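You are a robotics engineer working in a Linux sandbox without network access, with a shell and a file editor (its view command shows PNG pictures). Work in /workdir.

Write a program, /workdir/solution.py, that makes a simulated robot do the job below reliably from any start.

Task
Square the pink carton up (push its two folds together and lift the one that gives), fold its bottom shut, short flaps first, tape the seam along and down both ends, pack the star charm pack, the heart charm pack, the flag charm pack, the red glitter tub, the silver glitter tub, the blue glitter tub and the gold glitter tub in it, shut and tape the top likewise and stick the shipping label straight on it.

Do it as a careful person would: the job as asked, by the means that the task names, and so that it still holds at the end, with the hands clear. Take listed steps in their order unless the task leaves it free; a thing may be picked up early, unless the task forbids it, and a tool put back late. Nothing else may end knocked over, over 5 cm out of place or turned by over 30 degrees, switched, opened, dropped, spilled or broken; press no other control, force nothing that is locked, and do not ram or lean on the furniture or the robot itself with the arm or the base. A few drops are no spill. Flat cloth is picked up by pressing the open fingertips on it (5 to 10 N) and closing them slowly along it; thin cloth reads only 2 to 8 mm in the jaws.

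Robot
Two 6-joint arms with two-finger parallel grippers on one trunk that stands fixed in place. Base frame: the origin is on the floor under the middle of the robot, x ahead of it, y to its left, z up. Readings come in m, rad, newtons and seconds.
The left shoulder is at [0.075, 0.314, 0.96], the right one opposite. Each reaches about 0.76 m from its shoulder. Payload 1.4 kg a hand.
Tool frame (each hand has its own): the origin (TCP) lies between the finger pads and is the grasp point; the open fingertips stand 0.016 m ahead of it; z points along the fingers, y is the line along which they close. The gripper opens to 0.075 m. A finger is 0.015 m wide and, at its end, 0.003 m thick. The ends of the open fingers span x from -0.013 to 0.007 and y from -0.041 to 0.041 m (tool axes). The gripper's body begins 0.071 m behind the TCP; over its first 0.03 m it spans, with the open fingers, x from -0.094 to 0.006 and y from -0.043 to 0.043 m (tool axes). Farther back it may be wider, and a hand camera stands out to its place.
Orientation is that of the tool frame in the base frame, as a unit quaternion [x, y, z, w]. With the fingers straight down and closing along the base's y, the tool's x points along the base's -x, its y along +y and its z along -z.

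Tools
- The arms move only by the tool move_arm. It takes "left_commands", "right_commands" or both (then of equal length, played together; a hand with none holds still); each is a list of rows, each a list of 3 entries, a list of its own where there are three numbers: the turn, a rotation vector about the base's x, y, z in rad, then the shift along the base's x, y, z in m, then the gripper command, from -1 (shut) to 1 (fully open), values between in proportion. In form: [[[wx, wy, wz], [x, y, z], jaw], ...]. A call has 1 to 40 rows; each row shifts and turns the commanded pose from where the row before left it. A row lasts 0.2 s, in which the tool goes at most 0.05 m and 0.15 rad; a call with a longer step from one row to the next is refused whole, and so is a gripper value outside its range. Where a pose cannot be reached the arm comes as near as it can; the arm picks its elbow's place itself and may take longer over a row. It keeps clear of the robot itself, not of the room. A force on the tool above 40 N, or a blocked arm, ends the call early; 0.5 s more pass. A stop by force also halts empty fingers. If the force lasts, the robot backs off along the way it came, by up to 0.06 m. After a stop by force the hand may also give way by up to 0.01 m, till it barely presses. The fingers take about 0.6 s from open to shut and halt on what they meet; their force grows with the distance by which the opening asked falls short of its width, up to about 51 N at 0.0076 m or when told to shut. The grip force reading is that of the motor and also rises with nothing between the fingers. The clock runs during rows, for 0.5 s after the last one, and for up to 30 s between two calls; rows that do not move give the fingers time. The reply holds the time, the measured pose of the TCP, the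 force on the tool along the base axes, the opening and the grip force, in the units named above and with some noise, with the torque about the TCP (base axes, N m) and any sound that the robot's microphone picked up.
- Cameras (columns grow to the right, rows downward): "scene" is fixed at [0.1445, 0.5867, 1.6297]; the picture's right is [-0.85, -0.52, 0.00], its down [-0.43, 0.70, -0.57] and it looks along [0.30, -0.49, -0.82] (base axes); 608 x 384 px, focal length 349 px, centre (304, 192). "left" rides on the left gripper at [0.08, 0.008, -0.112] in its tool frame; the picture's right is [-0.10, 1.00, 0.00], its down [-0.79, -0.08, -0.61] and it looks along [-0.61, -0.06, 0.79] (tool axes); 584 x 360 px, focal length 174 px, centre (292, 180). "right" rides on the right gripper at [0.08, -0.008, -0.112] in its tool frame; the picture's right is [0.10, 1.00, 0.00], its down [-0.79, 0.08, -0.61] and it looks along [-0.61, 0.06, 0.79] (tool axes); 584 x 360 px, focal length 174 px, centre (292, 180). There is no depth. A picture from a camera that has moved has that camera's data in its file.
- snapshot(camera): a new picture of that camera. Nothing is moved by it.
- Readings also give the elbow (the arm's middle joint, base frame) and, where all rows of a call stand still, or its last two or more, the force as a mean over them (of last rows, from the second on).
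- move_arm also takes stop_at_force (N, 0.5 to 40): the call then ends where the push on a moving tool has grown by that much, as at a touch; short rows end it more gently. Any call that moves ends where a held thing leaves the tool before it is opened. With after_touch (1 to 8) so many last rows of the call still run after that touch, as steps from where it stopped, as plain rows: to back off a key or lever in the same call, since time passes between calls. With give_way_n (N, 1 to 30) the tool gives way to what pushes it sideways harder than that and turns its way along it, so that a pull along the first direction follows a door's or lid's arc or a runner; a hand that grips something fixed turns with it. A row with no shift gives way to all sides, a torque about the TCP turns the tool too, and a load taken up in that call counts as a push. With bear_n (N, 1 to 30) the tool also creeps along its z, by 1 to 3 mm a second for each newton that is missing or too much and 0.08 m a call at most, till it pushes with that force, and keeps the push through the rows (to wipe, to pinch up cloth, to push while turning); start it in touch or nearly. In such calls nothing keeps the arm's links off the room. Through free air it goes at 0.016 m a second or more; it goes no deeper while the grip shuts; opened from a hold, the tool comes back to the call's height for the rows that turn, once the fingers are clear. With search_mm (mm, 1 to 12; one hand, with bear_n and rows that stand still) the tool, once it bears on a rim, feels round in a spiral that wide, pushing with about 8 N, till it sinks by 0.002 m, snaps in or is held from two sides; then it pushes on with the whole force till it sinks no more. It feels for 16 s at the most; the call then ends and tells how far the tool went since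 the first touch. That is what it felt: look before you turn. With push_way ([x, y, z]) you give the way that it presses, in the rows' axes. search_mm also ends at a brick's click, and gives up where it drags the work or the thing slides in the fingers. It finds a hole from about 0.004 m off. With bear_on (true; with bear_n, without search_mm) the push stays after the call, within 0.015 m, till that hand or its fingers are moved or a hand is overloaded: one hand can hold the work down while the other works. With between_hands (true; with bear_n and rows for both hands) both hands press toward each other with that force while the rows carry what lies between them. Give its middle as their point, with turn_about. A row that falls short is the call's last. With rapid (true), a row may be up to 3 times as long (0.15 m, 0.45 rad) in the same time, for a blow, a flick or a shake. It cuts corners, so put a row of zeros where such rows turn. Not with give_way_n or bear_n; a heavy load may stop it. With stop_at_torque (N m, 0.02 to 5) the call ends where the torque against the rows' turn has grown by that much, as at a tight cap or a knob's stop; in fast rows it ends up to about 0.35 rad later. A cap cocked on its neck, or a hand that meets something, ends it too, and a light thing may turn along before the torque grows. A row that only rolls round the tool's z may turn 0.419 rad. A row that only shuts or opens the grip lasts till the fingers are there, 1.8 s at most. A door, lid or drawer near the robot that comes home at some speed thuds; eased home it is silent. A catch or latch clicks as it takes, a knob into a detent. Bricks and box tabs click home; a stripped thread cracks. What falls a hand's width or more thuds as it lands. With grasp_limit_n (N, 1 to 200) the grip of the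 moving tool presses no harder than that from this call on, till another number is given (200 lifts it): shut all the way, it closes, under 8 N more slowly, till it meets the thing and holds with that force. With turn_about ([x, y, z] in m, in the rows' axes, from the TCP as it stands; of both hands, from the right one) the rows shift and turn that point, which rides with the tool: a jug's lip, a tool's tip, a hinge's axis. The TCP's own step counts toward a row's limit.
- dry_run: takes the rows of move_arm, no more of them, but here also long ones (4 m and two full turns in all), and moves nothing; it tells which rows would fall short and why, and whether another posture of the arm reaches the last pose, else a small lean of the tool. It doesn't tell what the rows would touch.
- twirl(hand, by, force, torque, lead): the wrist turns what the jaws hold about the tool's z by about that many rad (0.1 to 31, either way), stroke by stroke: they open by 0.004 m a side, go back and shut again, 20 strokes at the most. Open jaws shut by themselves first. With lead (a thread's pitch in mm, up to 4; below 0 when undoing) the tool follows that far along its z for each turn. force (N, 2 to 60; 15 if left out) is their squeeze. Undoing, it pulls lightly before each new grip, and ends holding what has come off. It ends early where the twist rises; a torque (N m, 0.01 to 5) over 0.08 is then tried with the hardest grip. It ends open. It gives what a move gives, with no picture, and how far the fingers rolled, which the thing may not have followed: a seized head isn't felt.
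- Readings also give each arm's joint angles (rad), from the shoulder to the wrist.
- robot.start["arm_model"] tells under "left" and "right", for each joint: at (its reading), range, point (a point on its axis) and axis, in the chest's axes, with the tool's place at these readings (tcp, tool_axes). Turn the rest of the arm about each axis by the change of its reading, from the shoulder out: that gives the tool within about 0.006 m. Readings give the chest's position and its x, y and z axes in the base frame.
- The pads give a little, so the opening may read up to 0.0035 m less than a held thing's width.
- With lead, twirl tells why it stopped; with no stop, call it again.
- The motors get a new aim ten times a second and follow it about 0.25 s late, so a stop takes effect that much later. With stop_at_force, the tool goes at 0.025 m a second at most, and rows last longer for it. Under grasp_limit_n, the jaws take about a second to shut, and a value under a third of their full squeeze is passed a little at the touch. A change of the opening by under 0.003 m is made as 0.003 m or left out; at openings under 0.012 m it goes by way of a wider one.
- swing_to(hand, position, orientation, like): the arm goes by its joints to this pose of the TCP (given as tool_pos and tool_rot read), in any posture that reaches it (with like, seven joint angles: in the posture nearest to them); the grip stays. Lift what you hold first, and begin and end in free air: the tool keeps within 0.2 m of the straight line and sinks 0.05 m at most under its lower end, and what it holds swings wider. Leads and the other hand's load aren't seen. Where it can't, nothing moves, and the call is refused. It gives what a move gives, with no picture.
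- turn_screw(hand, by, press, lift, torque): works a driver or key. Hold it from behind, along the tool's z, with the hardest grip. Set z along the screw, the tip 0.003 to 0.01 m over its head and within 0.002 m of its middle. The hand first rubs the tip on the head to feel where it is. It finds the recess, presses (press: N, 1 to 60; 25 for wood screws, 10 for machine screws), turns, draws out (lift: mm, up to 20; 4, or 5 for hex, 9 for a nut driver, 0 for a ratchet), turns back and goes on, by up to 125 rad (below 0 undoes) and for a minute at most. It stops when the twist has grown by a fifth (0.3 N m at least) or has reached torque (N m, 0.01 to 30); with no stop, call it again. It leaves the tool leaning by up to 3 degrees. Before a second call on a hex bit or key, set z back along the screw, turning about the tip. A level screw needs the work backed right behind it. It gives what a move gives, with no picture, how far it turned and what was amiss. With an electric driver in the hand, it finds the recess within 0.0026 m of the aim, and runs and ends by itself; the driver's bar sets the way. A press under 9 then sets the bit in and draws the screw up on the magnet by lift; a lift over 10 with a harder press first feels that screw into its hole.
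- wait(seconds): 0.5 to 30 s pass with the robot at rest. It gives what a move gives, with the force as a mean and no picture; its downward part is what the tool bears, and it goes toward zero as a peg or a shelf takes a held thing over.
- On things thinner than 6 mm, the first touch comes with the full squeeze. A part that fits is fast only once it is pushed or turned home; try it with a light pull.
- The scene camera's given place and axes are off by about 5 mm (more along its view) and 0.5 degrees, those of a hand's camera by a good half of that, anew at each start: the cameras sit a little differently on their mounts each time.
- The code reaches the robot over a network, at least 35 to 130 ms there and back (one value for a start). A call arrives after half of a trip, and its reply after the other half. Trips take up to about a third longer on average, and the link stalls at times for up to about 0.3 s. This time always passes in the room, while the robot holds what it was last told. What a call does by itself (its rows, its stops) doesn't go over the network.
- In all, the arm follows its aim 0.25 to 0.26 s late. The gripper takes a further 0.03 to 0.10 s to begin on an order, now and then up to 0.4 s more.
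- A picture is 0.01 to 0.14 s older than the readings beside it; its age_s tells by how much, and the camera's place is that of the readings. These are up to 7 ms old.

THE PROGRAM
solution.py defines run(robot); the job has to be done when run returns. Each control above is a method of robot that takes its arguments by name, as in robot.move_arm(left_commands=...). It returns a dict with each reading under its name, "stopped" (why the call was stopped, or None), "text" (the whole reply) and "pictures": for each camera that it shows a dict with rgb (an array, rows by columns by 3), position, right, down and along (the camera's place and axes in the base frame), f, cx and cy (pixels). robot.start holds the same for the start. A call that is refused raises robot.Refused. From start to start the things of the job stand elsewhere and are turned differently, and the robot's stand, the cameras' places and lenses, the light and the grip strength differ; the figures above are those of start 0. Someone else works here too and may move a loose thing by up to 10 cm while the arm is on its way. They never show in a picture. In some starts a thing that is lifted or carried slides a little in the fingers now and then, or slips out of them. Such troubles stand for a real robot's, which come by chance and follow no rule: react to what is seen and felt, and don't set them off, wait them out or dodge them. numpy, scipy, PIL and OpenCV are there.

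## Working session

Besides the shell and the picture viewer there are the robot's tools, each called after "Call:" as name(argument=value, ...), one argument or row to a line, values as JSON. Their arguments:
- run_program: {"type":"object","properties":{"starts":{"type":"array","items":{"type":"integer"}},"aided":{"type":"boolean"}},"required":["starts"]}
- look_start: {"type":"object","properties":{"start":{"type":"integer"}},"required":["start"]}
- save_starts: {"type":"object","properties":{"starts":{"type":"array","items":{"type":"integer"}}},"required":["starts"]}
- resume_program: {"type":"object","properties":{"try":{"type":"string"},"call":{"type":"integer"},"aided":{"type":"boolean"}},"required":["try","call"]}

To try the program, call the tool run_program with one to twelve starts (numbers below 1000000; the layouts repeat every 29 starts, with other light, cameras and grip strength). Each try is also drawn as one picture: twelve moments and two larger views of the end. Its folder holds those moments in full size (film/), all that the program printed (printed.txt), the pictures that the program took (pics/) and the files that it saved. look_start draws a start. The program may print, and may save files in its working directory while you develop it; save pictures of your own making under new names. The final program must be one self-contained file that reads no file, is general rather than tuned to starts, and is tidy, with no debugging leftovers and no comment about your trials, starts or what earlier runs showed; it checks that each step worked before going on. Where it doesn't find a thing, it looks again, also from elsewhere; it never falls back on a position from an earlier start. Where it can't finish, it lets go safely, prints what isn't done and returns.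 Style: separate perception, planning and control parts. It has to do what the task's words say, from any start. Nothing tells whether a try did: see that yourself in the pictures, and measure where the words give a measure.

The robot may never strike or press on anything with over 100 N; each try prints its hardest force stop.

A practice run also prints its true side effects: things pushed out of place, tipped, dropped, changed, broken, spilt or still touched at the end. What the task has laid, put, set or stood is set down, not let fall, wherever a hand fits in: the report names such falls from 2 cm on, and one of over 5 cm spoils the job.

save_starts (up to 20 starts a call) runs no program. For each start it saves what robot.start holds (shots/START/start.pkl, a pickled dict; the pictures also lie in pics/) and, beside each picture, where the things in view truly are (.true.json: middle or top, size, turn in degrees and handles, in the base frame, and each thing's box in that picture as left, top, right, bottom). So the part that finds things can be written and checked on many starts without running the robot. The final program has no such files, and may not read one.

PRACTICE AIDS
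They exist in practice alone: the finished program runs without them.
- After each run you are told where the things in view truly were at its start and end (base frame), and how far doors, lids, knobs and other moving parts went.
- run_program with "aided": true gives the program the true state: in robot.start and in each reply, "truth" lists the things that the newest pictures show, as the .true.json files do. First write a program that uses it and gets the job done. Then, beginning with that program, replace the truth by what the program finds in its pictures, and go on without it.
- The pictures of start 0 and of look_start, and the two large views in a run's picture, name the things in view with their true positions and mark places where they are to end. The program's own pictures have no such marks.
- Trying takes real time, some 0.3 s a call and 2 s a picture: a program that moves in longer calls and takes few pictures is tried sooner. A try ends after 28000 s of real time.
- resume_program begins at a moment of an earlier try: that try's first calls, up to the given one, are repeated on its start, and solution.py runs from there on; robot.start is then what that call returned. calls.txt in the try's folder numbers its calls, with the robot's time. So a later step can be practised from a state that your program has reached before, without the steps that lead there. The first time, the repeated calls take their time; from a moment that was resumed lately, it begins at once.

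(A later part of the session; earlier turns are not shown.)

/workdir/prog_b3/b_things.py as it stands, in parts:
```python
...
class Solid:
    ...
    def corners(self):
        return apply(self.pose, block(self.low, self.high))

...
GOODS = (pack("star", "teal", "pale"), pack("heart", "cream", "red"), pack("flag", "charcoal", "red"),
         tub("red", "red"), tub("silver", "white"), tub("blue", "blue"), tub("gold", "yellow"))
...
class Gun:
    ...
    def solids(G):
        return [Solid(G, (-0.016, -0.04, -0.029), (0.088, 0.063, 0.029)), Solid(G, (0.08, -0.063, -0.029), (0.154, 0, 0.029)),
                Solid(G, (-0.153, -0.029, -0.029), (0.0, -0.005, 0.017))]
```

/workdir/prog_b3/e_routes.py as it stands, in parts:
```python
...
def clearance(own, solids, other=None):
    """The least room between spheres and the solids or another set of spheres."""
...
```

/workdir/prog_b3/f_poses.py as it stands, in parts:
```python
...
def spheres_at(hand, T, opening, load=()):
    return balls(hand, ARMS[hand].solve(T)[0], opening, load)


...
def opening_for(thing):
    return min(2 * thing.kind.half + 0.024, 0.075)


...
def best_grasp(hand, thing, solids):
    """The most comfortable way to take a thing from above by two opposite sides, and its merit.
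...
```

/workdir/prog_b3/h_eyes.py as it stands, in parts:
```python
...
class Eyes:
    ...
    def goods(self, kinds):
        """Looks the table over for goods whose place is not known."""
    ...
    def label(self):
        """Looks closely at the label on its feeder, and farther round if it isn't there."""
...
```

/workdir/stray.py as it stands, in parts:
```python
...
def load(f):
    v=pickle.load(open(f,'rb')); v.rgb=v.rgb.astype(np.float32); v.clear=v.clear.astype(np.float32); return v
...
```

```bash
cd /workdir; grep -h "grip:28" runs/060_start*/printed.txt | awk '{print substr($3,1,1), $6}' | sort | uniq -c; cat prog/h_eyes.py; grep -n "GOODS = " -B22 -A14 prog/b_things.py
```

```text
      1 l w2
     12 l w3
      1 l w35
      9 l w38
     36 l w39
      2 l w44
      1 l w45
      1 l w47
     33 l w48
      7 l w49
      1 l w50
     27 r w22
     19 r w3
     10 r w38
     13 r w39
      1 r w44
     18 r w48
      3 r w49
from g_rig import *

# ---------------------------------------------------------------------------------------------------------------------
# Looking: moving the cameras to where they can see, and keeping the scene up to date
# ---------------------------------------------------------------------------------------------------------------------

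GOODS_AREA, LABEL_AREA, GUN_AREA = ((0.22, -0.35), (0.8, 0.45)), ((0.45, -0.2), (0.85, 0.35)), ((0.25, -0.85), (0.78, -0.25))


class Eyes:
    def __init__(self, rig, optics):
        self.rig, self.optics, self.scene, self.latest = rig, optics, None, []

    def view(self, camera, hide_loads=True):
        arms = np.vstack([self.rig.spheres(hand, hide_loads) for hand in HANDS if hand != camera])
        return self.optics.view(camera, self.rig.snapshot(camera), self.rig.opening(camera) if camera in HANDS else 0, arms)

    def tour(self, hand, poses, solids):
        views = []
        for T in poses:
            self.rig.travel({hand: T}, solids, OPEN)
            views.append(self.view(hand))
        self.rig.travel({hand: REST[hand]}, solids)
        return views

    def survey(self):
        """Calibrates the arms on the flat carton and finds everything."""
        self.rig.travel(REST, UNSURVEYED, OPEN)
        views = [self.view("scene")]
        for hand, above in zip(HANDS, (OVER_GOODS, OVER_GUN)):
            views += self.tour(hand, [ARMS[hand].pose(vec(*q)) for q in CALIBRATION[hand]] + above, UNSURVEYED)
        guess = search_carton(views[:1], Carton(vec(0.45, -0.18), -90, 88, standing=False), 0.18, 30)
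        carton, agreement = self.optics.calibrate(views, fit_carton(views[:1], guess, 0, 0)[0])
        expect(agreement > 0.7, "the flat carton is not found")
        self.rig.set_biases(self.optics.biases)
        gun, score = find_gun(views, *GUN_AREA)
        expect(score > 0.5, "the tape gun is not found")
        label, score = find_thing(views, LABEL, *LABEL_AREA)
        expect(score > 0.5, "the shipping label is not found")
        goods = find_goods(views, GOODS, *GOODS_AREA, [label.place])
        known = [carton.solid(), *Gun.solids(gun), *feeder(label), *(thing.solid() for thing in goods.values())]
        front, side, clutter = survey_table(views, known)
        self.scene = Scene(carton, goods, gun, label, front, clutter + feeder(label), side)

    def carton(self, guess, hands=HANDS, lean=6.0, loose=()):
        """Looks at the carton with the fixed camera and from the given hands, which go to where they see it well.

        `loose` names the flaps whose angles are to be measured.
        """
        scene = self.scene
        scene.carton, scene.becoming = guess, (scene.carton, *scene.becoming)[:4]
        self.rig.travel({hand: vantage(hand, guess, scene.solids()) for hand in hands}, scene.solids())
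        views = self.latest = [self.view(camera) for camera in ("scene", *hands)]
        doubts = [12 if side in loose else 2 for side in SIDES]
        carton, fit = fit_carton(views, guess, lean, doubts)
        if fit.agreement < 0.75:
            other = fit_carton(views, search_carton(views, guess, 0.12, 30), lean, doubts)
            carton, fit = max((carton, fit), other, key=lambda found: found[1].count)
        for again in (True, False):
            fitted, carton = carton, carton.folded(**{side: flap_angle(views, carton, side, guess.angle(side)) for side in loose})
            if not again or max(abs(np.subtract(carton.flaps, fitted.flaps))) < 9:
                break
            carton, fit = fit_carton(views, carton, lean, 2)
        expect(fit.agreement > 0.45, "the carton is not seen as it should be")
        scene.carton, scene.becoming = carton, ()
        self.follow_goods()
        return carton

    def carton_anew(self, hands):
        """Finds the carton wherever it has got to, in whichever of its possible shapes."""
        scene = self.scene
        self.rig.travel({hand: REST[hand] for hand in hands}, scene.solids() + [shape.solid() for shape in scene.becoming])
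        views = [self.view(camera) for camera in ("scene", *hands)]
        found = [fit_carton(views, guess, 12, [12 if side in shape.loose() else 1 for side in SIDES])
                 for shape in (scene.carton, *scene.becoming) for guess in (shape, search_carton(views, shape, 0.12, 45))]
        best = max(found, key=lambda option: option[1].count * option[1].agreement)[0]
        self.carton(best, hands, lean=8, loose=best.loose())

    def glance(self, *hands):
        """The carton as seen from where the hands are now, or None if it isn't about where it was."""
        self.latest = [self.view(camera) for camera in ("scene", *hands)]
        carton, fit = fit_carton(self.latest, self.scene.carton, 0, 3)
        return carton if fit.agreement > 0.5 else None

    def follow_goods(self):
        """Notes where goods near the carton now stand if the latest views show them moved; tells whether any were."""
        scene, moved = self.scene, False
        views = [view.without(scene.carton.parts()) for view in self.latest]
        for kind, thing in list(scene.goods.items()):
            taken = [other.place for other in (scene.label, *scene.goods.values()) if other is not thing]
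            near = clearance(footprint(thing), scene.working_room()) < 0.11
            if near and find_thing(views, kind, thing.place - 0.02, thing.place + 0.02, taken)[1] < 0.55:
                seen, score = find_thing(views, kind, thing.place - 0.1, thing.place + 0.1, taken)
                if score > 0.72:
                    scene.goods[kind], moved = seen, True
        return moved

    def check_unmoved(self, *hands):
        """Makes sure, before the hands touch the carton, that it and the goods near it still stand where they did."""
        carton = self.glance(*hands)
        expect(carton is not None and np.linalg.norm(carton.place - self.scene.carton.place) < 0.012, "the carton has been moved")
        expect(not self.follow_goods(), "some of the goods have been moved")

    def goods(self, kinds):
        """Looks the table over for goods whose place is not known."""
        scene = self.scene
        for kind in kinds:
            scene.goods.pop(kind, None)
        self.rig.travel(REST, scene.solids())
        views = [self.view("scene")]
        for hand, poses in (("left", OVER_GOODS), ("right", [vantage("right", scene.carton, scene.solids())])):
            views += self.tour(hand, [T for T in poses if merit(hand, [T], scene.solids(), 0.075) > 0.5], scene.solids())
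            views = [view.without(scene.carton.parts()) for view in views]
            taken = [thing.place for thing in (scene.label, *scene.goods.values())]
            scene.goods.update(find_goods(views, [kind for kind in kinds if kind not in scene.goods], *GOODS_AREA, taken))
            if all(kind in scene.goods for kind in kinds):
                return
        raise Trouble("not all the goods are found")

    def inside(self, kinds):
        """Those of the goods that are seen to stand in the open carton."""
        carton, solids = self.scene.carton, self.scene.solids()
        self.rig.travel({"left": REST["left"], "right": over_carton("right", carton, solids)}, solids, OPEN)
        taken = [Stowage.way(carton, kind)[-1][:2, 3] for kind in self.scene.packed]
        views, span = [self.view("right")], vec(0.07, 0.1)
        return [kind for kind in kinds if find_thing(views, kind, carton.place - span, carton.place + span, taken, TABLE + Stowage.FLOOR)[1] > 0.55]

    def thing(self, hand, thing):
        """A thing as a hand above it sees it: about where it was, unless it plainly stands farther off; or None."""
        views, taken = [self.view(hand)], [other.place for other in self.scene.goods.values() if other.kind != thing.kind]
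        seen, score = find_thing(views, thing.kind, thing.place - 0.02, thing.place + 0.02, taken)
        if score < 0.75 and (moved := find_thing(views, thing.kind, thing.place - 0.11, thing.place + 0.11, taken))[1] > 0.8:
            seen, score = moved
        turn = wrap(seen.yaw - thing.yaw, thing.kind.symmetry) if thing.kind.symmetry else 0.0
        return replace(seen, yaw=thing.yaw + turn) if score > 0.52 else None

    def gun(self, guess=None):
        """Looks for the gun: first under the right hand if it is thought to lie there, then all over its side of the table."""
        scene = self.scene
        gun = None if guess is None else gun_near(self.view("right"), guess)
        if gun is None:
            gun, score = find_gun(self.tour("right", OVER_GUN, scene.solids()), *GUN_AREA)
            expect(score > 0.5, "the tape gun is not found")
        scene.gun = gun

    def label(self):
        """Looks closely at the label on its feeder, and farther round if it isn't there."""
        scene = self.scene
        target = vec(*scene.label.place, TABLE + LABEL.height)
        options = [eye(target, 0.23, pointing(yaw, pitch)) for pitch in (30, 40, 50) for yaw in (-15, -30)]
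        self.rig.travel({"left": max(options, key=lambda T: merit("left", [T], scene.solids(), 0.075, 0.03))}, scene.solids(), OPEN)
        label, score = find_thing([self.view("left")], LABEL, scene.label.place - 0.02, scene.label.place + 0.02)
        if score < 0.5:
            label, score = find_thing([self.view("scene"), *self.tour("left", OVER_GOODS, scene.solids())], LABEL, *LABEL_AREA)
        expect(score > 0.5, "the shipping label is not found")
        scene.label = label

    def label_on_feeder(self):
        """Tells whether the left hand, which is above the dark feeder, still sees white on it."""
        view, label = self.view("left"), self.scene.label
        rgb, seen = view.lookup(apply(upright(label.place, wrap(label.yaw, 180)), grid((0, -0.022), (0.04, 0.024), LABEL.height, 0.004)))
        return seen.any() and (rgb[seen].min(1) > 0.7 * view.table_grey()).mean() > 0.5

    def label_on(self, carton):
        """The label on the carton's top as the latest views of the carton show it, or None."""
        place = Sticker.place(carton)[:3, 3]
        label, score = find_thing(self.latest, LABEL, place[:2] - 0.02, place[:2] + 0.02, base=place[2] - LABEL.height)
        return label if score > 0.5 else None
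144-@dataclass(frozen=True)
145-class Kind:
146-    """A thing that is known by its top: its height, half its width, and rings (from, to, colour) round its middle."""
147-
148-    name: str
149-    height: float
150-    half: float
151-    shape: object
152-    zones: tuple
153-    symmetry: float = 0.0
154-
155-
156-def pack(name, ground, emblem):
157-    zones = (-1, 0.008, emblem), (0.018, 0.0235, ground), (0.0235, 0.0265, "edge"), (0.027, 0.032, "not " + ground)
158-    return Kind(name + " charm pack", 0.026, 0.025, square, zones, 90.0)
159-
160-
161-def tub(name, lid):
162-    zones = (0.009, 0.015, lid), (0.017, 0.02, "pale"), (0.019, 0.022, "edge"), (0.023, 0.028, "not pale")
163-    return Kind(name + " glitter tub", 0.036, 0.02, disc, zones + ((0.021, 0.026, "not " + lid),))
164-
165-
166:GOODS = (pack("star", "teal", "pale"), pack("heart", "cream", "red"), pack("flag", "charcoal", "red"),
167-         tub("red", "red"), tub("silver", "white"), tub("blue", "blue"), tub("gold", "yellow"))
168-LABEL = Kind("shipping label", 0.075, 0.045, oblong,
169-             ((-1, 0.022, "pale"), (0.025, 0.029, "white"), (0.0285, 0.0315, "edge"), (0.032, 0.038, "not pale")), 180.0)
170-ROLL = Kind("tape roll", 0.053, 0.051, disc, ((0.01, 0.027, "blue"), (0.036, 0.048, "orange"), (0.049, 0.053, "edge")))
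171-
172-
173-@dataclass(frozen=True)
174-class Thing:
175-    kind: Kind
176-    place: np.ndarray
177-    yaw: float = 0.0
178-
179-    def solid(self):
180-        half = self.kind.half
```

```bash
cd /workdir; cat v2.py | head -30; python3 v2.py 3 600 060_start12:98 060_start12:99 060_start12:100 060_start12:106 060_start12:107 060_start12:108 060_start12:109 060_start12:110 060_start12:102
```

```text
"""python3 v2.py cols zoom RUN_startS:k ..: saved views cropped round the carton"""
import sys,glob,pickle; sys.path.insert(0,'/workdir/prog')
from z_job import *
cols,S=int(sys.argv[1]),int(sys.argv[2]); ims=[]
for a in sys.argv[3:]:
    r,k=a.split(':'); k=int(k); d=f'/workdir/runs/{r}'; v=pickle.load(open(f'{d}/v{k:03d}.pkl','rb'))
    f=[j for j in range(k,0,-1) if glob.glob(f'{d}/fit{j:03d}.pkl')]
    c=pickle.load(open(f'{d}/fit{f[0]:03d}.pkl','rb'))[2]
    p=v.project(np.vstack(c.parts())); m=(p.min(0)+p.max(0))/2; h=max(np.ptp(p,axis=0))*0.62
    M=np.float32([[S/2/h,0,S/2-m[0]*S/2/h],[0,S/2/h,S/2-m[1]*S/2/h]]); im=cv2.warpAffine(v.rgb,M,(S,S),flags=cv2.INTER_CUBIC)
    if v.camera!='scene': im=im[::-1,::-1].copy()
    cv2.putText(im,a[4:],(4,16),0,0.5,(0,255,0),1); ims.append(im)
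while len(ims)%cols: ims.append(ims[0]*0)
cv2.imwrite('/workdir/v/a.png',np.vstack([np.hstack(ims[i:i+cols]) for i in range(0,len(ims),cols)])[...,::-1])
```

```bash
cd /workdir; cat vv.py | head -20; python3 vv.py 060_start12 98 99 100 106 107 108; grep -n "w44\|w45\|w47\|w35" runs/060_start*/printed.txt | grep "grip:28" | cut -c1-160
```

```text
"""python3 vv.py RUN k k ..: sheet of saved views with the fitted carton"""
import sys,glob,pickle; sys.path.insert(0,'/workdir/prog')
from z_job import *
d=sorted(glob.glob(f"/workdir/runs/{sys.argv[1]}*"))[0]; ims=[]
for k in map(int,sys.argv[2:]):
    v=pickle.load(open(f'{d}/v{k:03d}.pkl','rb')); im=cv2.resize(v.rgb,None,fx=1.3,fy=1.3,interpolation=cv2.INTER_CUBIC)
    f=[j for j in range(k,k-3,-1) if glob.glob(f'{d}/fit{j:03d}.pkl')]
    if f:
        c=pickle.load(open(f'{d}/fit{f[0]:03d}.pkl','rb'))[2]
        for p in c.parts():
            if apply(inv(v.pose),p)[:,2].min()>0.01: cv2.polylines(im,[cv2.convexHull(np.int32((v.project(p)+.5)*1.3*16))],True,(0,255,0),1,cv2.LINE_AA,4)
    if v.camera!='scene': im=im[::-1,::-1]
    o=np.zeros((500,790,3),np.uint8); o[:im.shape[0],:im.shape[1]]=im[:500,:790]; ims.append(o)
if len(ims)%2: ims.append(ims[0]*0)
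cv2.imwrite('/workdir/v/a.png',np.vstack([np.hstack(ims[i:i+2]) for i in range(0,len(ims),2)])[...,::-1])
runs/060_start1/printed.txt:445:[658] grip:28 l(550,95,764) e(3,-2,2) F(-1,1,2) w44 | 
runs/060_start12/printed.txt:401:[624] grip:28 r(397,107,762) e(0,1,-3) F(-3,-6,0) w44 | 
runs/060_start24/printed.txt:48:[142] grip:28 l(657,200,764) e(2,0,2) F(1,-1,1) w45 | 
runs/060_start3/printed.txt:11:[97] grip:28 l(328,70,761) e(2,-1,-1) F(0,0,2) w35 | 
runs/060_start6/printed.txt:577:[863] grip:28 l(552,168,768) e(0,0,0) F(4,1,4) w44 | 
runs/060_start6/printed.txt:593:[895] grip:28 l(549,170,765) e(0,0,0) F(7,-1,2) w47 | 
```

View /workdir/v/a.png

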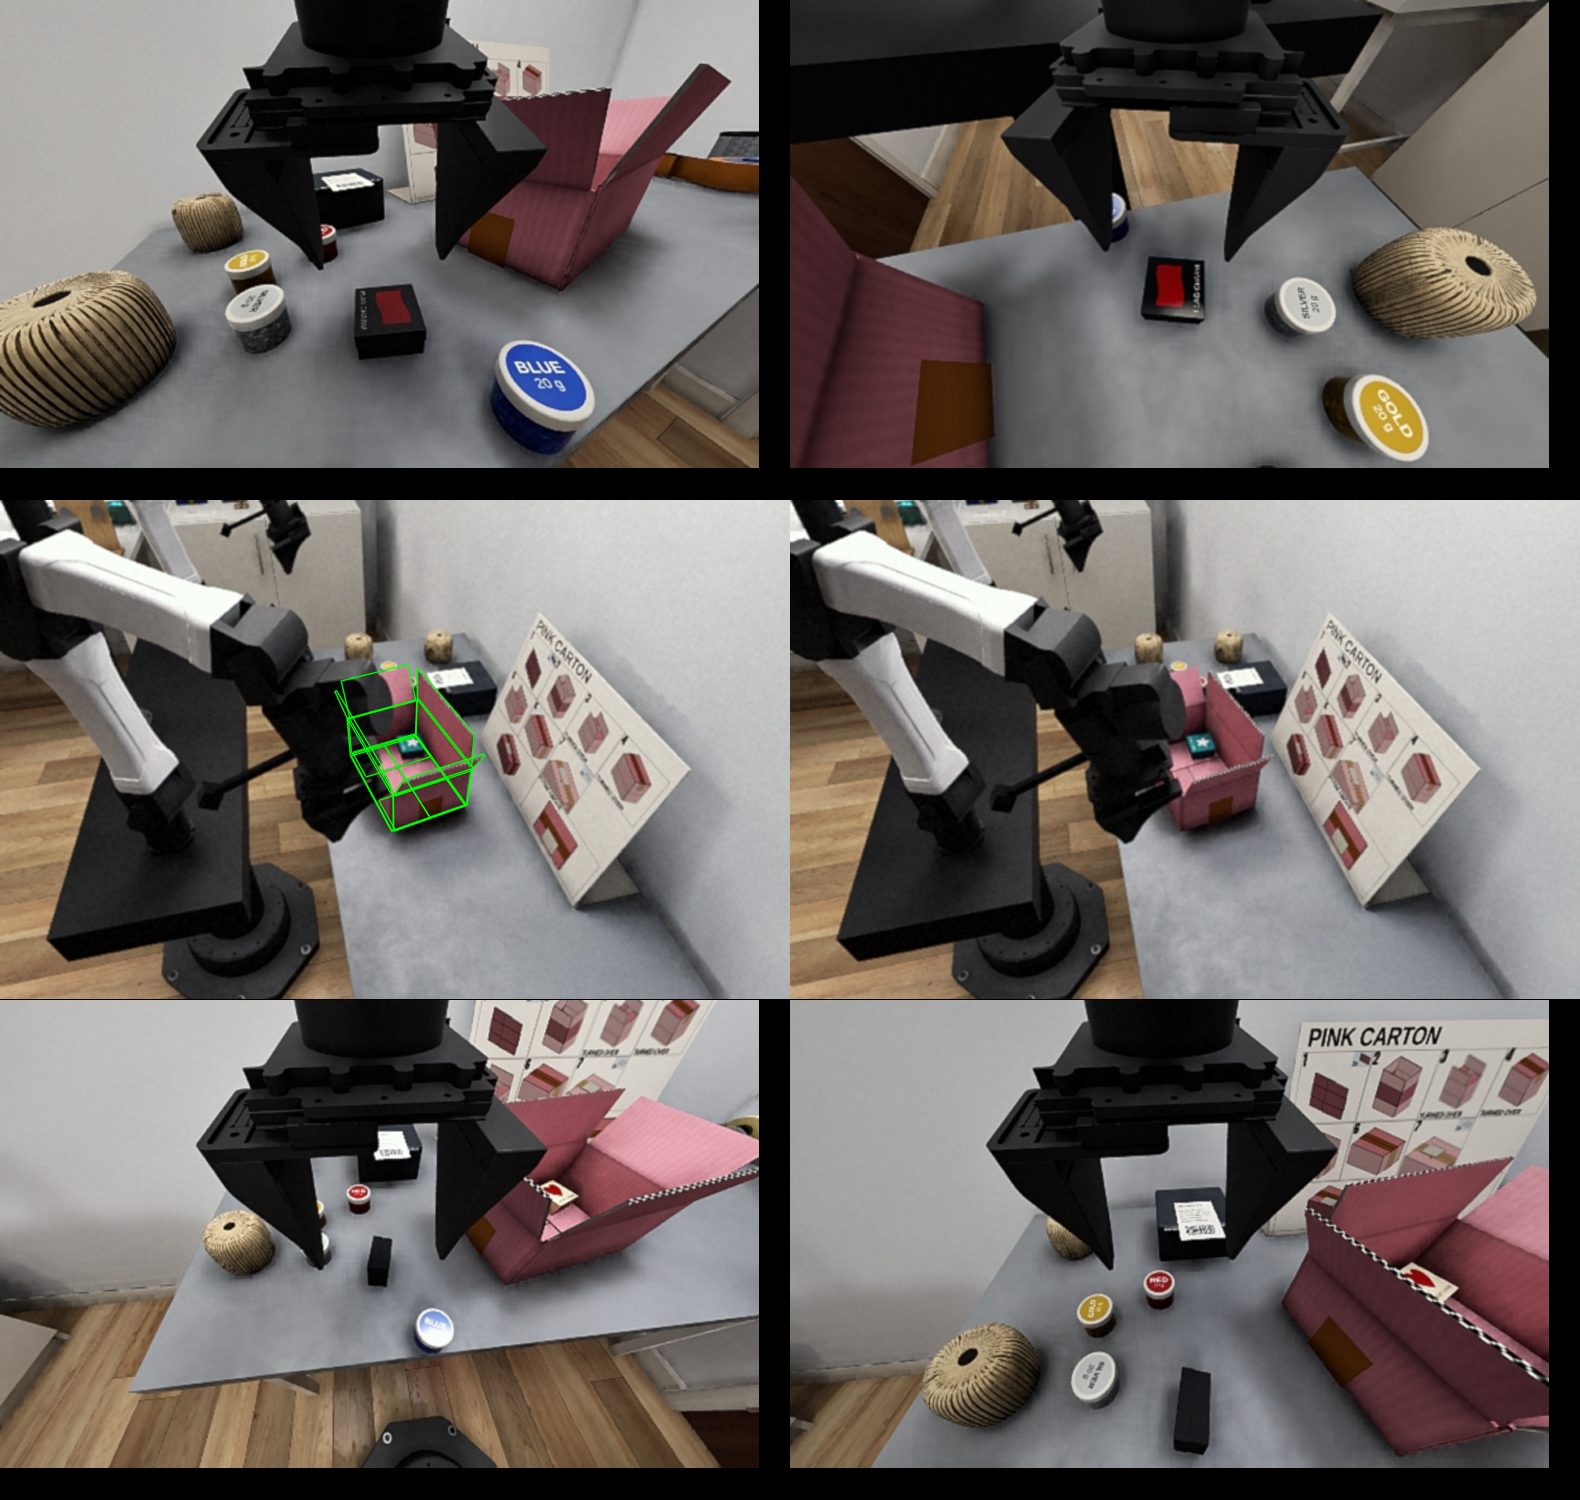

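```bash
cd /workdir; sed -n 440,458p runs/060_start1/printed.txt | cut -c1-170; echo; sed -n 42,60p runs/060_start24/printed.txt | cut -c1-170; echo;  sed -n 6,24p runs/060_start3/printed.txt | cut -c1-170; echo; sed -n 569,594p runs/060_start6/printed.txt | cut -c1-170
```

```text
   silver glitter tub [102] (638,239) s0.72 err(34,-58) 0 z0.758 t0
   star charm pack [103] (547,97) s0.94 err(0,2) 1 z0.753 t0
[654] descend:23 l(542,100,790) e(-3,1,3) F(-6,3,1) w74 | 
[655] descend:24 l(550,96,769) e(3,-1,2) F(-4,0,1) w74 | 
[656] descend:25 l(551,95,765) e(4,-2,2) F(-2,1,2) w74 | 
[658] grip:28 l(550,95,764) e(3,-2,2) F(-1,1,2) w44 | 

## TROUBLE call 592 t=658 pack 1 of the goods: the left hand missed the star charm pack ['pack:53', '<genexpr>:53', 'bring:43', 'hand_over:157', 'shift:137']
Trying again: the left hand missed the star charm pack.
[661] back_off:45 l(545,101,962) e(3,-2,2) F(-8,3,-3) w44 r(291,-419,1049) e(0,0,0) F(-3,2,-3) w0 | 
   carton [104, 105, 106] (501,-151) y-80 l0 f(6,-10,-27,-20) a0.72 n242 err(2,3,0) -0.3 | C(575,-141,793) y-80 t90 btf=-16 bw=90 rbf=90 rtf=-28 rw=90
   carton [104, 105, 106] (501,-152) y-80 l0 f(6,-8,-27,-38) a0.70 n245 err(2,2,0) -0.1 | C(575,-141,793) y-80 t90 btf=-16 bw=90 rbf=90 rtf=-28 rw=90
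   carton [107, 108, 109] (498,-152) y-80 l-0 f(4,-12,-29,-18) a0.75 n212 err(-1,2,0) -0.4 | C(575,-141,793) y-80 t90 btf=-16 bw=90 ltf=-26 lw=90 rtf=-28 rw=90
   carton [107, 108, 109] (539,-147) y-51 l9 f(2,-15,-27,-31) a0.32 n82 err(31,33,0) 29.1 | C(575,-141,793) y-80 t90 btf=-16 bw=90 ltf=-26 lw=90 rtf=-28 rw=90
     left=2     right=-17     near=-28     far=-26   star charm pack [114] (490,81) s0.93 err(-2,2) 0 z0.753 t0
[688] descend:23 l(485,85,787) e(-2,2,0) F(-4,2,2) w75 | 
[689] descend:24 l(493,82,767) e(3,1,0) F(-5,1,2) w75 | 
[690] descend:25 l(492,81,765) e(2,0,2) F(0,0,3) w75 | 
[692] grip:28 l(493,81,764) e(3,0,1) F(-3,2,3) w48 | 

[134] let_go:35 l(528,140,826) e(2,-3,-6) F(1,0,-3) w64 | 
   silver glitter tub [26] (527,142) s0.98 err(-3,1) 0 z0.758 t0
   heart charm pack [27] (655,200) s0.92 err(-9,3) 0 z0.753 t0
[139] descend:23 l(647,200,784) e(-3,0,-3) F(-6,1,1) w74 | 
[140] descend:24 l(656,201,768) e(1,1,1) F(-2,1,2) w74 | 
[141] descend:25 l(657,200,765) e(2,0,2) F(-5,1,2) w74 | 
[142] grip:28 l(657,200,764) e(2,0,2) F(1,-1,1) w45 | 

## TROUBLE call 98 t=142 make room: the left hand missed the heart charm pack ['make_room:62', 'make_room:168', 'put_by:144', 'shift:137', 'take:73']
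Trying again: the left hand missed the heart charm pack.
[144] back_off:45 l(642,199,822) e(2,-1,-5) F(0,0,-2) w45 r(294,-423,1045) e(3,-3,-1) F(-2,2,-2) w75 | 
   carton [28, 29, 30] (502,-234) y-92 l89 f(-1,1,0,0) a0.98 n285 err(-1,1,0) 0.4 | C(503,-235,742) y-92 t0 bw=178
   carton [28, 29, 30] (502,-234) y-92 l89 f(-1,1,0,0) a0.98 n285 err(-1,1,0) 0.4 | C(503,-235,742) y-92 t0 bw=178
   carton [31, 32, 33] (502,-234) y-92 l89 f(-2,4,0,3) a0.96 n307 err(-1,1,0) 0.3 | C(503,-235,742) y-92 t0 bw=178
   flag charm pack [31, 32, 33] (680,-101) s0.83 err(-9,3) 0 z0.753 t0
   red glitter tub [31, 32, 33] (472,110) s0.52 err(-2,4) 0 z0.758 t0
   red glitter tub [31, 32, 33] (587,156) s0.65 err(113,50) 0 z0.758 t0
   blue glitter tub [31, 32, 33] (563,90) s0.91 err(-3,-2) 0 z0.758 t0
   gold glitter tub [31, 32, 33] (614,5) s0.72 err(-4,-3) 0 z0.758 t0

== 2 lay the gun aside: t=87.9 call 46
   red glitter tub [21] (326,71) s0.94 err(-2,-2) 0 z0.758 t0
[93] descend:23 l(320,74,788) e(-5,3,1) F(1,-1,1) w64 | 
[95] descend:24 l(327,70,768) e(1,-1,0) F(-2,1,2) w64 | 
[96] descend:25 l(327,70,761) e(1,-1,-1) F(-2,1,1) w64 | 
[97] grip:28 l(328,70,761) e(2,-1,-1) F(0,0,2) w35 | 

## TROUBLE call 53 t=97 make room: the left hand missed the red glitter tub ['make_room:62', 'make_room:165', 'clear:150', '<genexpr>:150', 'put_by:144']
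Trying again: the left hand missed the red glitter tub.
[99] back_off:45 l(324,71,828) e(1,0,-3) F(0,0,-2) w35 r(293,-425,1046) e(3,-3,-1) F(-2,2,-2) w75 | 
   carton [22, 23, 24] (437,-142) y-91 l89 f(-1,1,0,0) a0.98 n346 err(0,0,0) 0.2 | C(437,-142,742) y-91 t0 bw=178
   carton [22, 23, 24] (437,-142) y-91 l89 f(-1,1,0,0) a0.98 n346 err(0,0,0) 0.2 | C(437,-142,742) y-91 t0 bw=178
   carton [25, 26, 27] (437,-141) y-91 l89 f(-1,3,0,0) a0.95 n313 err(0,1,0) 0.2 | C(437,-142,742) y-91 t0 bw=178
   flag charm pack [25, 26, 27] (455,19) s0.75 err(-2,-3) -3 z0.753 t0
   silver glitter tub [25, 26, 27] (345,35) s0.48 err(-48,-34) 0 z0.758 t0
   silver glitter tub [25, 26, 27] (283,109) s0.65 err(-110,40) 0 z0.758 t0
   silver glitter tub [32] (391,68) s0.99 err(-2,-1) 0 z0.758 t0
[126] descend:23 l(390,68,788) e(1,0,1) F(0,0,2) w64 | 
[128] descend:24 l(391,68,768) e(0,0,1) F(-1,0,2) w64 | 

== 18 pack 6 of the goods: t=853.3 call 740
   gold glitter tub [131] (547,165) s0.97 err(-5,-4) 0 z0.758 t0
[861] descend:23 l(541,167,789) e(-5,3,2) F(0,2,3) w64 | 
[862] descend:24 l(546,168,778) e(-1,3,10) F(-5,4,19) w63 | 
[862] descend:25 l(544,167,772) e(-3,2,9) F(-9,10,30) w62 | 
      ! {'stopped': 'stopped in row 1 (left hand): the force on the tool passed its limit at 40 N (the readings are from after the stop); the commanded pose is now the me

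## TROUBLE call 747 t=863 pack 7 of the goods: the arm was stopped: stopped in row 1 (left hand): the force on the tool passed its limit at 40 N (the readings are from ['
[863] grip:28 l(552,168,768) e(0,0,0) F(4,1,4) w44 | 
Trying again: the arm was stopped: stopped in row 1 (left hand): the force on the tool passed its limit at 40 N (the readings are from after the stop); the commanded pose
[864] back_off:43 l(544,175,768) e(-7,6,1) F(4,4,7) w64 | 
[866] back_off:45 l(548,163,845) e(0,-1,-8) F(0,0,-2) w64 r(294,-422,1048) e(2,-3,0) F(-2,2,-3) w48 | 
   carton [132, 133, 134] (452,-149) y-79 l-1 f(3,-14,-30,-26) a0.81 n255 err(1,2,1) 0.8 | C(526,-135,792) y-80 t90 btf=-16 bw=91 rbf=90 rtf=-27 rw=89
   carton [132, 133, 134] (452,-149) y-79 l-1 f(3,-14,-30,-26) a0.81 n255 err(1,2,1) 0.8 | C(526,-135,792) y-80 t90 btf=-16 bw=91 rbf=90 rtf=-27 rw=89
   carton [135, 136, 137] (450,-150) y-80 l-2 f(3,-11,-31,-25) a0.74 n208 err(-1,0,1) 0.2 | C(526,-135,792) y-80 t90 bbf=90 btf=-16 bw=91 ltf=-28 lw=89 rbf=90 rtf=-27 rw=
   carton [135, 136, 137] (450,-150) y-80 l-2 f(3,-11,-31,-25) a0.74 n208 err(-1,0,1) 0.2 | C(526,-135,792) y-80 t90 bbf=90 btf=-16 bw=91 ltf=-28 lw=89 rbf=90 rtf=-27 rw=
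     left=2     right=-17     near=-30     far=60   carton [135, 136, 137] (450,-150) y-80 l-2 f(3,-12,-31,60) a0.67 n190 err(-1,0,1) 0.2 | C(526,-135,792) y-80 t90 bbf=9
     left=2     right=-18     near=-30     far=61   gold glitter tub [142] (547,166) s0.98 err(-5,-4) 0 z0.758 t0
[892] descend:23 l(542,166,789) e(-4,2,2) F(-2,1,3) w64 | 
[894] descend:24 l(547,168,778) e(0,2,10) F(-1,4,19) w63 | 
[894] descend:25 l(544,168,771) e(-3,2,9) F(-5,7,29) w63 | 
      ! {'stopped': 'stopped in row 1 (left hand): the force on the tool passed its limit at 40 N (the readings are from after the stop); the commanded pose is now the me

## TROUBLE call 775 t=895 pack 7 of the goods: the arm was stopped: stopped in row 1 (left hand): the force on the tool passed its limit at 40 N (the readings are from ['
[895] grip:28 l(549,170,765) e(0,0,0) F(7,-1,2) w47 | 
Trying again: the arm was stopped: stopped in row 1 (left hand): the force on the tool passed its limit at 40 N (the readings are from after the stop); the commanded pose
```

```bash
cd /workdir; sed -n 386,444p runs/060_start6/printed.txt | grep -v "carton \[" | cut -c1-170; python3 vv.py 060_start6 131 142
```

```text
== 12 open its top wide: t=516.0 call 510
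   star charm pack [90] (472,129) s0.93 err(-6,-2) -2 z0.753 t0
[524] descend:23 l(465,128,786) e(-3,1,-1) F(0,-1,2) w74 | 
[526] descend:24 l(473,130,767) e(1,1,0) F(-3,2,2) w74 | 
[526] descend:25 l(475,129,764) e(3,0,2) F(-1,0,2) w74 | 
[528] grip:28 l(477,128,764) e(5,-1,2) F(-4,2,1) w48 | 
[529] take:76 l(469,121,811) e(5,-6,0) F(2,0,-2) w48 | 
[534] descend:23 l(332,55,784) e(-4,3,-3) F(0,1,2) w48 | 
[535] descend:24 l(339,50,768) e(0,0,0) F(-1,0,2) w48 | 
[536] descend:25 l(342,45,765) e(3,-5,3) F(-4,4,10) w48 | 
[537] let_go:34 l(341,48,763) e(2,-2,0) F(-2,1,2) w74 | 
[538] let_go:35 l(333,53,833) e(3,-5,1) F(0,0,-2) w74 | 
   star charm pack [91] (341,44) s0.93 err(-5,-1) -0 z0.753 t0
   heart charm pack [92] (385,113) s0.97 err(-2,1) 0 z0.753 t0
[544] descend:23 l(380,118,786) e(-5,3,-1) F(0,0,2) w74 | 
[546] descend:24 l(386,111,767) e(1,-2,-1) F(0,0,2) w74 | 
[546] descend:25 l(387,113,762) e(2,0,0) F(-2,1,2) w74 | 
[548] grip:28 l(388,112,762) e(3,-1,0) F(-3,0,2) w48 | 
[549] take:76 l(389,111,808) e(5,-5,-3) F(0,0,-2) w48 | 
      ! {'stopped': 'stopped in row 1 (left hand): the held thing left the tool; the commanded pose is now the measured one', 'stopped in row 1 (left hand)': 'the held th

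## TROUBLE call 535 t=553 pack 1 of the goods: the arm was stopped: stopped in row 1 (left hand): the held thing left the tool; the commanded pose is now the measured  ['
[553] descend:23 l(500,305,788) e(0,0,0) F(0,-1,0) w44 | 
Trying again: the arm was stopped: stopped in row 1 (left hand): the held thing left the tool; the commanded pose is now the measured one.
      ! {'stopped': 'stopped in row 1 (left hand): the held thing left the tool; the commanded pose is now the measured one', 'stopped in row 1 (left hand)': 'the held th
[557] back_off:45 l(499,306,956) e(4,0,-4) F(-1,0,-2) w44 r(291,-419,1048) e(2,-2,-1) F(-2,2,-3) w0 | 
     left=4     right=-17     near=-30     far=-29   blue glitter tub [96, 97, 98] (275,83) s0.63 err(-3,-3) 0 z0.758 t0
   silver glitter tub [96, 97, 98] (469,49) s0.83 err(-4,1) 0 z0.758 t0
   star charm pack [96, 97, 98] (341,42) s0.60 err(-5,-3) -4 z0.753 t0
   star charm pack [103] (341,46) s0.91 err(-5,1) -0 z0.753 t0
[584] descend:23 l(324,58,782) e(-6,3,-5) F(-1,1,2) w75 | 
[584] descend:24 l(336,50,769) e(2,-1,2) F(-1,0,3) w75 | 
[585] descend:25 l(338,51,764) e(3,0,2) F(0,-2,4) w75 | 
[587] grip:28 l(338,51,765) e(4,-1,3) F(0,0,3) w48 | 
[588] take:76 l(334,53,819) e(8,-5,8) F(1,-2,-2) w48 | 
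[590] descend:23 l(382,122,783) e(-4,6,-4) F(-2,1,2) w48 | 
[591] descend:24 l(391,117,769) e(0,3,1) F(-2,1,2) w48 | 
[592] descend:25 l(392,115,764) e(1,1,2) F(-2,0,4) w48 | 
[593] let_go:34 l(392,111,764) e(1,-2,2) F(-1,2,1) w74 | 
[594] let_go:35 l(382,117,837) e(5,-3,4) F(1,0,-2) w74 | 
   star charm pack [104] (395,111) s0.91 err(-8,0) 0 z0.753 t0
   star charm pack [105] (403,111) s0.86 err(0,0) 0 z0.753 t0
[605] descend:23 r(397,109,791) e(-4,-3,2) F(-1,-2,2) w75 | 
[606] descend:24 r(402,111,767) e(-1,0,-3) F(-4,-8,1) w75 | 
[607] descend:25 r(403,112,766) e(0,1,1) F(0,8,6) w74 | 
[608] grip:28 r(405,113,766) e(2,2,1) F(2,5,4) w48 | 
[610] take:76 r(403,116,808) e(5,3,-6) F(2,0,-2) w48 | 
[620] stow:74 r(438,-100,962) e(0,0,-1) F(-1,0,0) w48 | 
[622] stow:74 r(447,-95,864) e(-1,-1,1) F(0,0,1) w48 | 
[623] stow:74 r(462,-81,817) e(-4,0,-1) F(-3,-3,1) w48 | 
[624] stow:75 r(473,-78,781) e(4,2,3) F(-3,-1,3) w48 | 
[626] stow:78 r(474,-79,781) e(5,2,3) F(-3,-1,2) w58 | 
[628] stow:79 r(445,-97,963) e(7,3,1) F(0,0,-2) w58 | 

== 13 pack 1 of the goods: t=629.3 call 590
```

View /workdir/v/a.png

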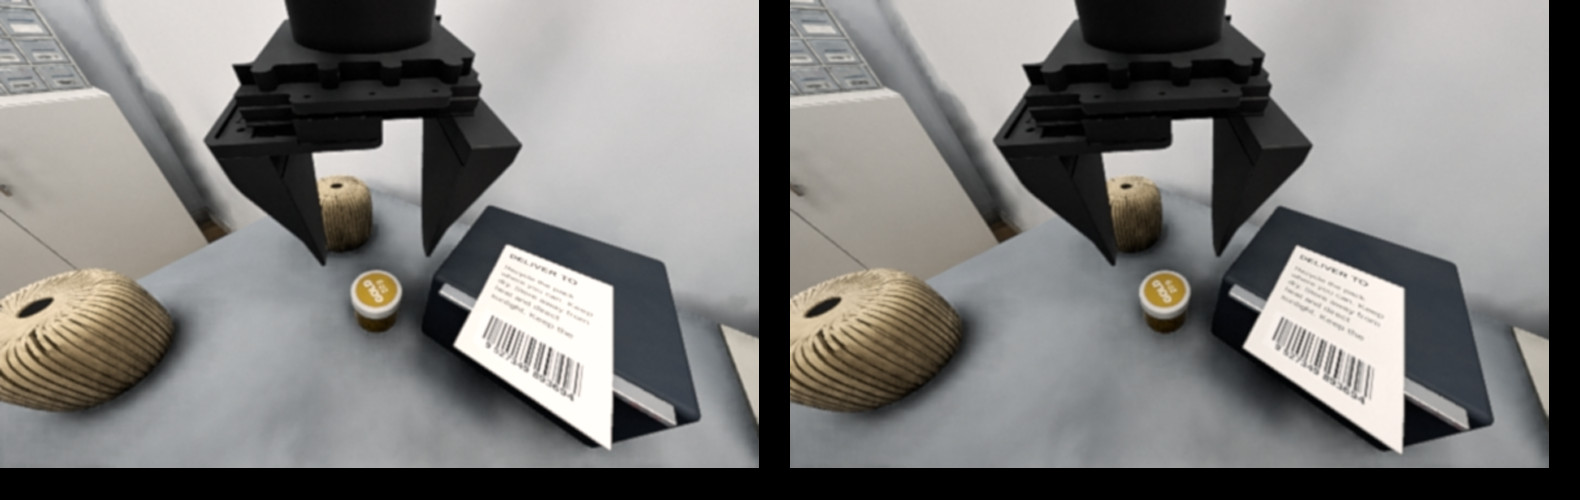

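```bash
cd /workdir; grep -n "def feeder" -A12 prog/*.py; grep -n "def balls" -B28 -A16 prog/b_things.py; cat > t1.py <<'E'
import sys,glob,pickle; sys.path.insert(0,'/workdir/prog')
from z_job import *
np.set_printoptions(precision=3,suppress=True,linewidth=200)
c=pickle.load(open(glob.glob(f'runs/060_start6/ck_18*')[0],'rb')); sc=c['scene']
print(sc.label.place,sc.label.yaw,c['truth']['shipping label'])
print([k for k in c['truth']])
th=sc.goods[GOODS[6]]; print(th.place)
T,v=best_grasp('left',th,sc.solids('table',th.kind)); print(T,v)
S=spheres_at('left',T,opening_for(th))
for s in sc.clutter: print(s.corners().min(0),s.corners().max(0),clearance(S,[s]))
for k in (1,3): print(k,pickle.load(open(glob.glob(f'runs/060_start6/ck_0{k}*')[0],'rb'))['scene'].goods[GOODS[6]].place)
E
python3 t1.py; grep -n "gold" runs/060_start6/printed.txt | cut -c1-150 | head -20
```

```text
prog/b_things.py:184:def feeder(label):
prog/b_things.py-185-    """The box that holds the label out toward the robot, and the label's free end."""
prog/b_things.py-186-    T = upright(label.place, wrap(label.yaw, 180))
prog/b_things.py-187-    return [Solid(T, (-0.022, -0.053, 0), (0.1, 0.053, LABEL.height)), Solid(T, (-0.046, -0.031, 0.068), (0, 0.031, 0.08))]
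prog/b_things.py-188-
prog/b_things.py-189-
prog/b_things.py-190-class Gun:
prog/b_things.py-191-    """The tape gun in its own frame: x from the handle toward the roller, z along the roll's axis, up as it lies."""
prog/b_things.py-192-
prog/b_things.py-193-    HEIGHT, WEIGHT, WIDTH = TABLE + 0.029, 3.6, 0.023
prog/b_things.py-194-    HUB, ROLLER, BALANCE, GRIP = vec(0.038, 0.011, 0), vec(0.1435, -0.0525, 0), vec(0.03, 0, 0), vec(-0.055, -0.017, -0.006)
prog/b_things.py-195-    BALLS = np.array([(0.036, 0.0115, 0, 0.058), (0.135, -0.045, 0, 0.034), (0.09, -0.02, 0, 0.04),
prog/b_things.py-196-                      *[(x, -0.017, 0, 0.02) for x in (-0.05, -0.08, -0.11, -0.14)]])
1-from a_geometry import *
2-
3-# ---------------------------------------------------------------------------------------------------------------------
4-# Models of the robot's hands and of the things of the job
5-# ---------------------------------------------------------------------------------------------------------------------
6-
7-TIP = vec(0.0, 0.0, 0.016)
8-TIP_CORNERS = block((-0.008, -0.003, 0.016), (0.007, 0.003, 0.016))[::2]
9-HAND_BALLS = np.array([*((x, y, -0.08, 0.027) for x in (-0.074, -0.016) for y in (-0.026, 0.026)), (-0.044, 0.0, -0.105, 0.045),
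10-                       (-0.044, 0.0, -0.14, 0.043), (0.03, 0.0, -0.125, 0.022), (0.085, 0.0, -0.12, 0.028)])
11-FINGER_BALLS = np.array([(-0.002, -0.002, 0.009, 0.008), (-0.008, -0.005, -0.008, 0.014), (-0.02, -0.004, -0.03, 0.023),
12-                         (-0.047, 0.001, -0.052, 0.02)])
13-
14-
15:def balls(hand, q, opening, load=()):
16-    """Spheres (x, y, z, radius) that wrap a forearm, its hand and what it carries."""
17-    _, elbow, pitch, centre, T = ARMS[hand].links(q)
18-    fingers = [(FINGER_BALLS + [0, opening / 2, 0, 0]) * [1, side, 1, 1] for side in (1, -1)]
19-    local = np.vstack([HAND_BALLS, *fingers, np.reshape(load, (-1, 4))])
20-    arm = [[*(elbow + s * (pitch - elbow)), 0.045] for s in np.linspace(0, 1, 5)] + [[*centre, 0.045]]
21-    return np.vstack([np.column_stack([apply(T, local[:, :3]), local[:, 3]]), arm])
22-
23-
24-def finger_parts(opening):
25-    """The two fingers as a camera sees them, each in two convex pieces, in the tool's frame."""
26-    def section(depth, thickness):
27-        return block((-0.008 - 0.93 * depth, 0.0006, 0.016 - depth), (0.004, thickness, 0.016 - depth))[::2]
28-
29-    tip, middle, root = section(0, 0.003), section(0.025, 0.0077), section(0.062, 0.023)
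30-    return [(np.vstack(ends) + Y * opening / 2) * [1, side, 1] for side in (1, -1) for ends in ((tip, middle), (middle, root))]
31-
[0.569 0.071] 0.0 {'name': 'shipping label', 'centre': [0.573, 0.07, 0.815], 'size': [0.06, 0.09, 0.0], 'yaw': -90.0, 'tilt': 0, 'foot_top_z': [0.814, 0.816]}
['pink carton', 'star charm pack', 'pink carton inside', 'heart charm pack', 'flag charm pack', 'red glitter tub', 'silver glitter tub', 'blue glitter tub', 'gold glitter tub', 'shipping label', 'pink carton left bottom flap', 'pink carton front bottom flap', 'pink carton left wall', 'pink carton back bottom flap', 'pink carton left top flap', 'pink carton back wall', 'ball of twine', 'blue tape gun', 'pink carton back top flap', 'label feeder', 'pink carton front top flap', 'carton leaflet', 'pink carton right wall', 'pink carton right top flap', 'pink carton right bottom flap', 'pen pot', 'tape dispenser']
[0.547 0.168]
[[-0.692 -0.707  0.147  0.547]
 [-0.692  0.707  0.147  0.168]
 [-0.208  0.    -0.978  0.762]
 [ 0.     0.     0.     1.   ]] 1
[ 0.354 -0.826  0.74 ] [ 0.426 -0.75   0.84 ] 0.815039205518736
[0.362 0.262 0.74 ] [0.45  0.382 0.815] 0.08516604484026646
[ 0.534 -0.778  0.74 ] [ 0.59  -0.746  0.84 ] 0.8122594797230374
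[0.57  0.234 0.74 ] [0.654 0.314 0.815] 0.009054168823400991
[ 0.602 -0.49   0.709] [ 0.793 -0.074  1.035] 0.20417334761394207
[0.547 0.018 0.74 ] [0.669 0.124 0.815] 0.010623633162425386
[0.523 0.04  0.808] [0.569 0.102 0.82 ] 0.02573800077239424
1 [0.547 0.168]
3 [0.547 0.168]
570:   gold glitter tub [131] (547,165) s0.97 err(-5,-4) 0 z0.758 t0
586:     left=2     right=-18     near=-30     far=61   gold glitter tub [142] (547,166) s0.98 err(-5,-4) 0 z0.758 t0
602:     left=2     right=-16     near=-30     far=60   gold glitter tub [153] (546,168) s0.98 err(-5,-3) 0 z0.758 t0
```

```bash
cd /workdir; for s in 1 2 3 9 28; do echo "=== $s"; grep "TROUBLE" runs/060_start$s/printed.txt | cut -c1-230; grep -o "'heard': '[^']*'" runs/060_start$s/printed.txt | sort | uniq -c | sort -rn | head -8 | cut -c1-100; done; ls runs/060_start1/film; python3 - <<'E'
from PIL import Image
ims=[Image.open(f'/workdir/runs/060_start{s}/film.png') for s in (1,2,3,9,28)]
print([i.size for i in ims])
E
```

```text
=== 1
## TROUBLE call 592 t=658 pack 1 of the goods: the left hand missed the star charm pack ['pack:53', '<genexpr>:53', 'bring:43', 'hand_over:157', 'shift:137']
     24 'heard': 'rip'
      2 'heard': 'snap'
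      2 'heard': 'rip, rip'
      1 'heard': 'snap, rip'
=== 2
     23 'heard': 'rip'
      2 'heard': 'snap'
      2 'heard': 'rip, rip'
=== 3
## TROUBLE call 53 t=97 make room: the left hand missed the red glitter tub ['make_room:62', 'make_room:165', 'clear:150', '<genexpr>:150', 'put_by:144']
     22 'heard': 'rip'
      2 'heard': 'rip, rip'
      1 'heard': 'snap, rip, snap, rip, snap'
      1 'heard': 'snap'
      1 'heard': 'rip, snap, rip'
=== 9
     23 'heard': 'rip'
      1 'heard': 'snap, rip, snap, rip, snap'
      1 'heard': 'snap, rip'
      1 'heard': 'snap'
      1 'heard': 'rip, rip'
=== 28
     22 'heard': 'rip'
      3 'heard': 'rip, rip'
      2 'heard': 'snap'
      1 'heard': 'snap, rip'
00_0s.png
01_1110s.png
02_1173s.png
03_1213s.png
04_1227s.png
05_1247s.png
06_1291s.png
07_1302s.png
08_1310s.png
09_1326s.png
10_1334s.png
11_1348s.png
[(1280, 1000), (1280, 1000), (1280, 1000), (1280, 1000), (1280, 1000)]
```

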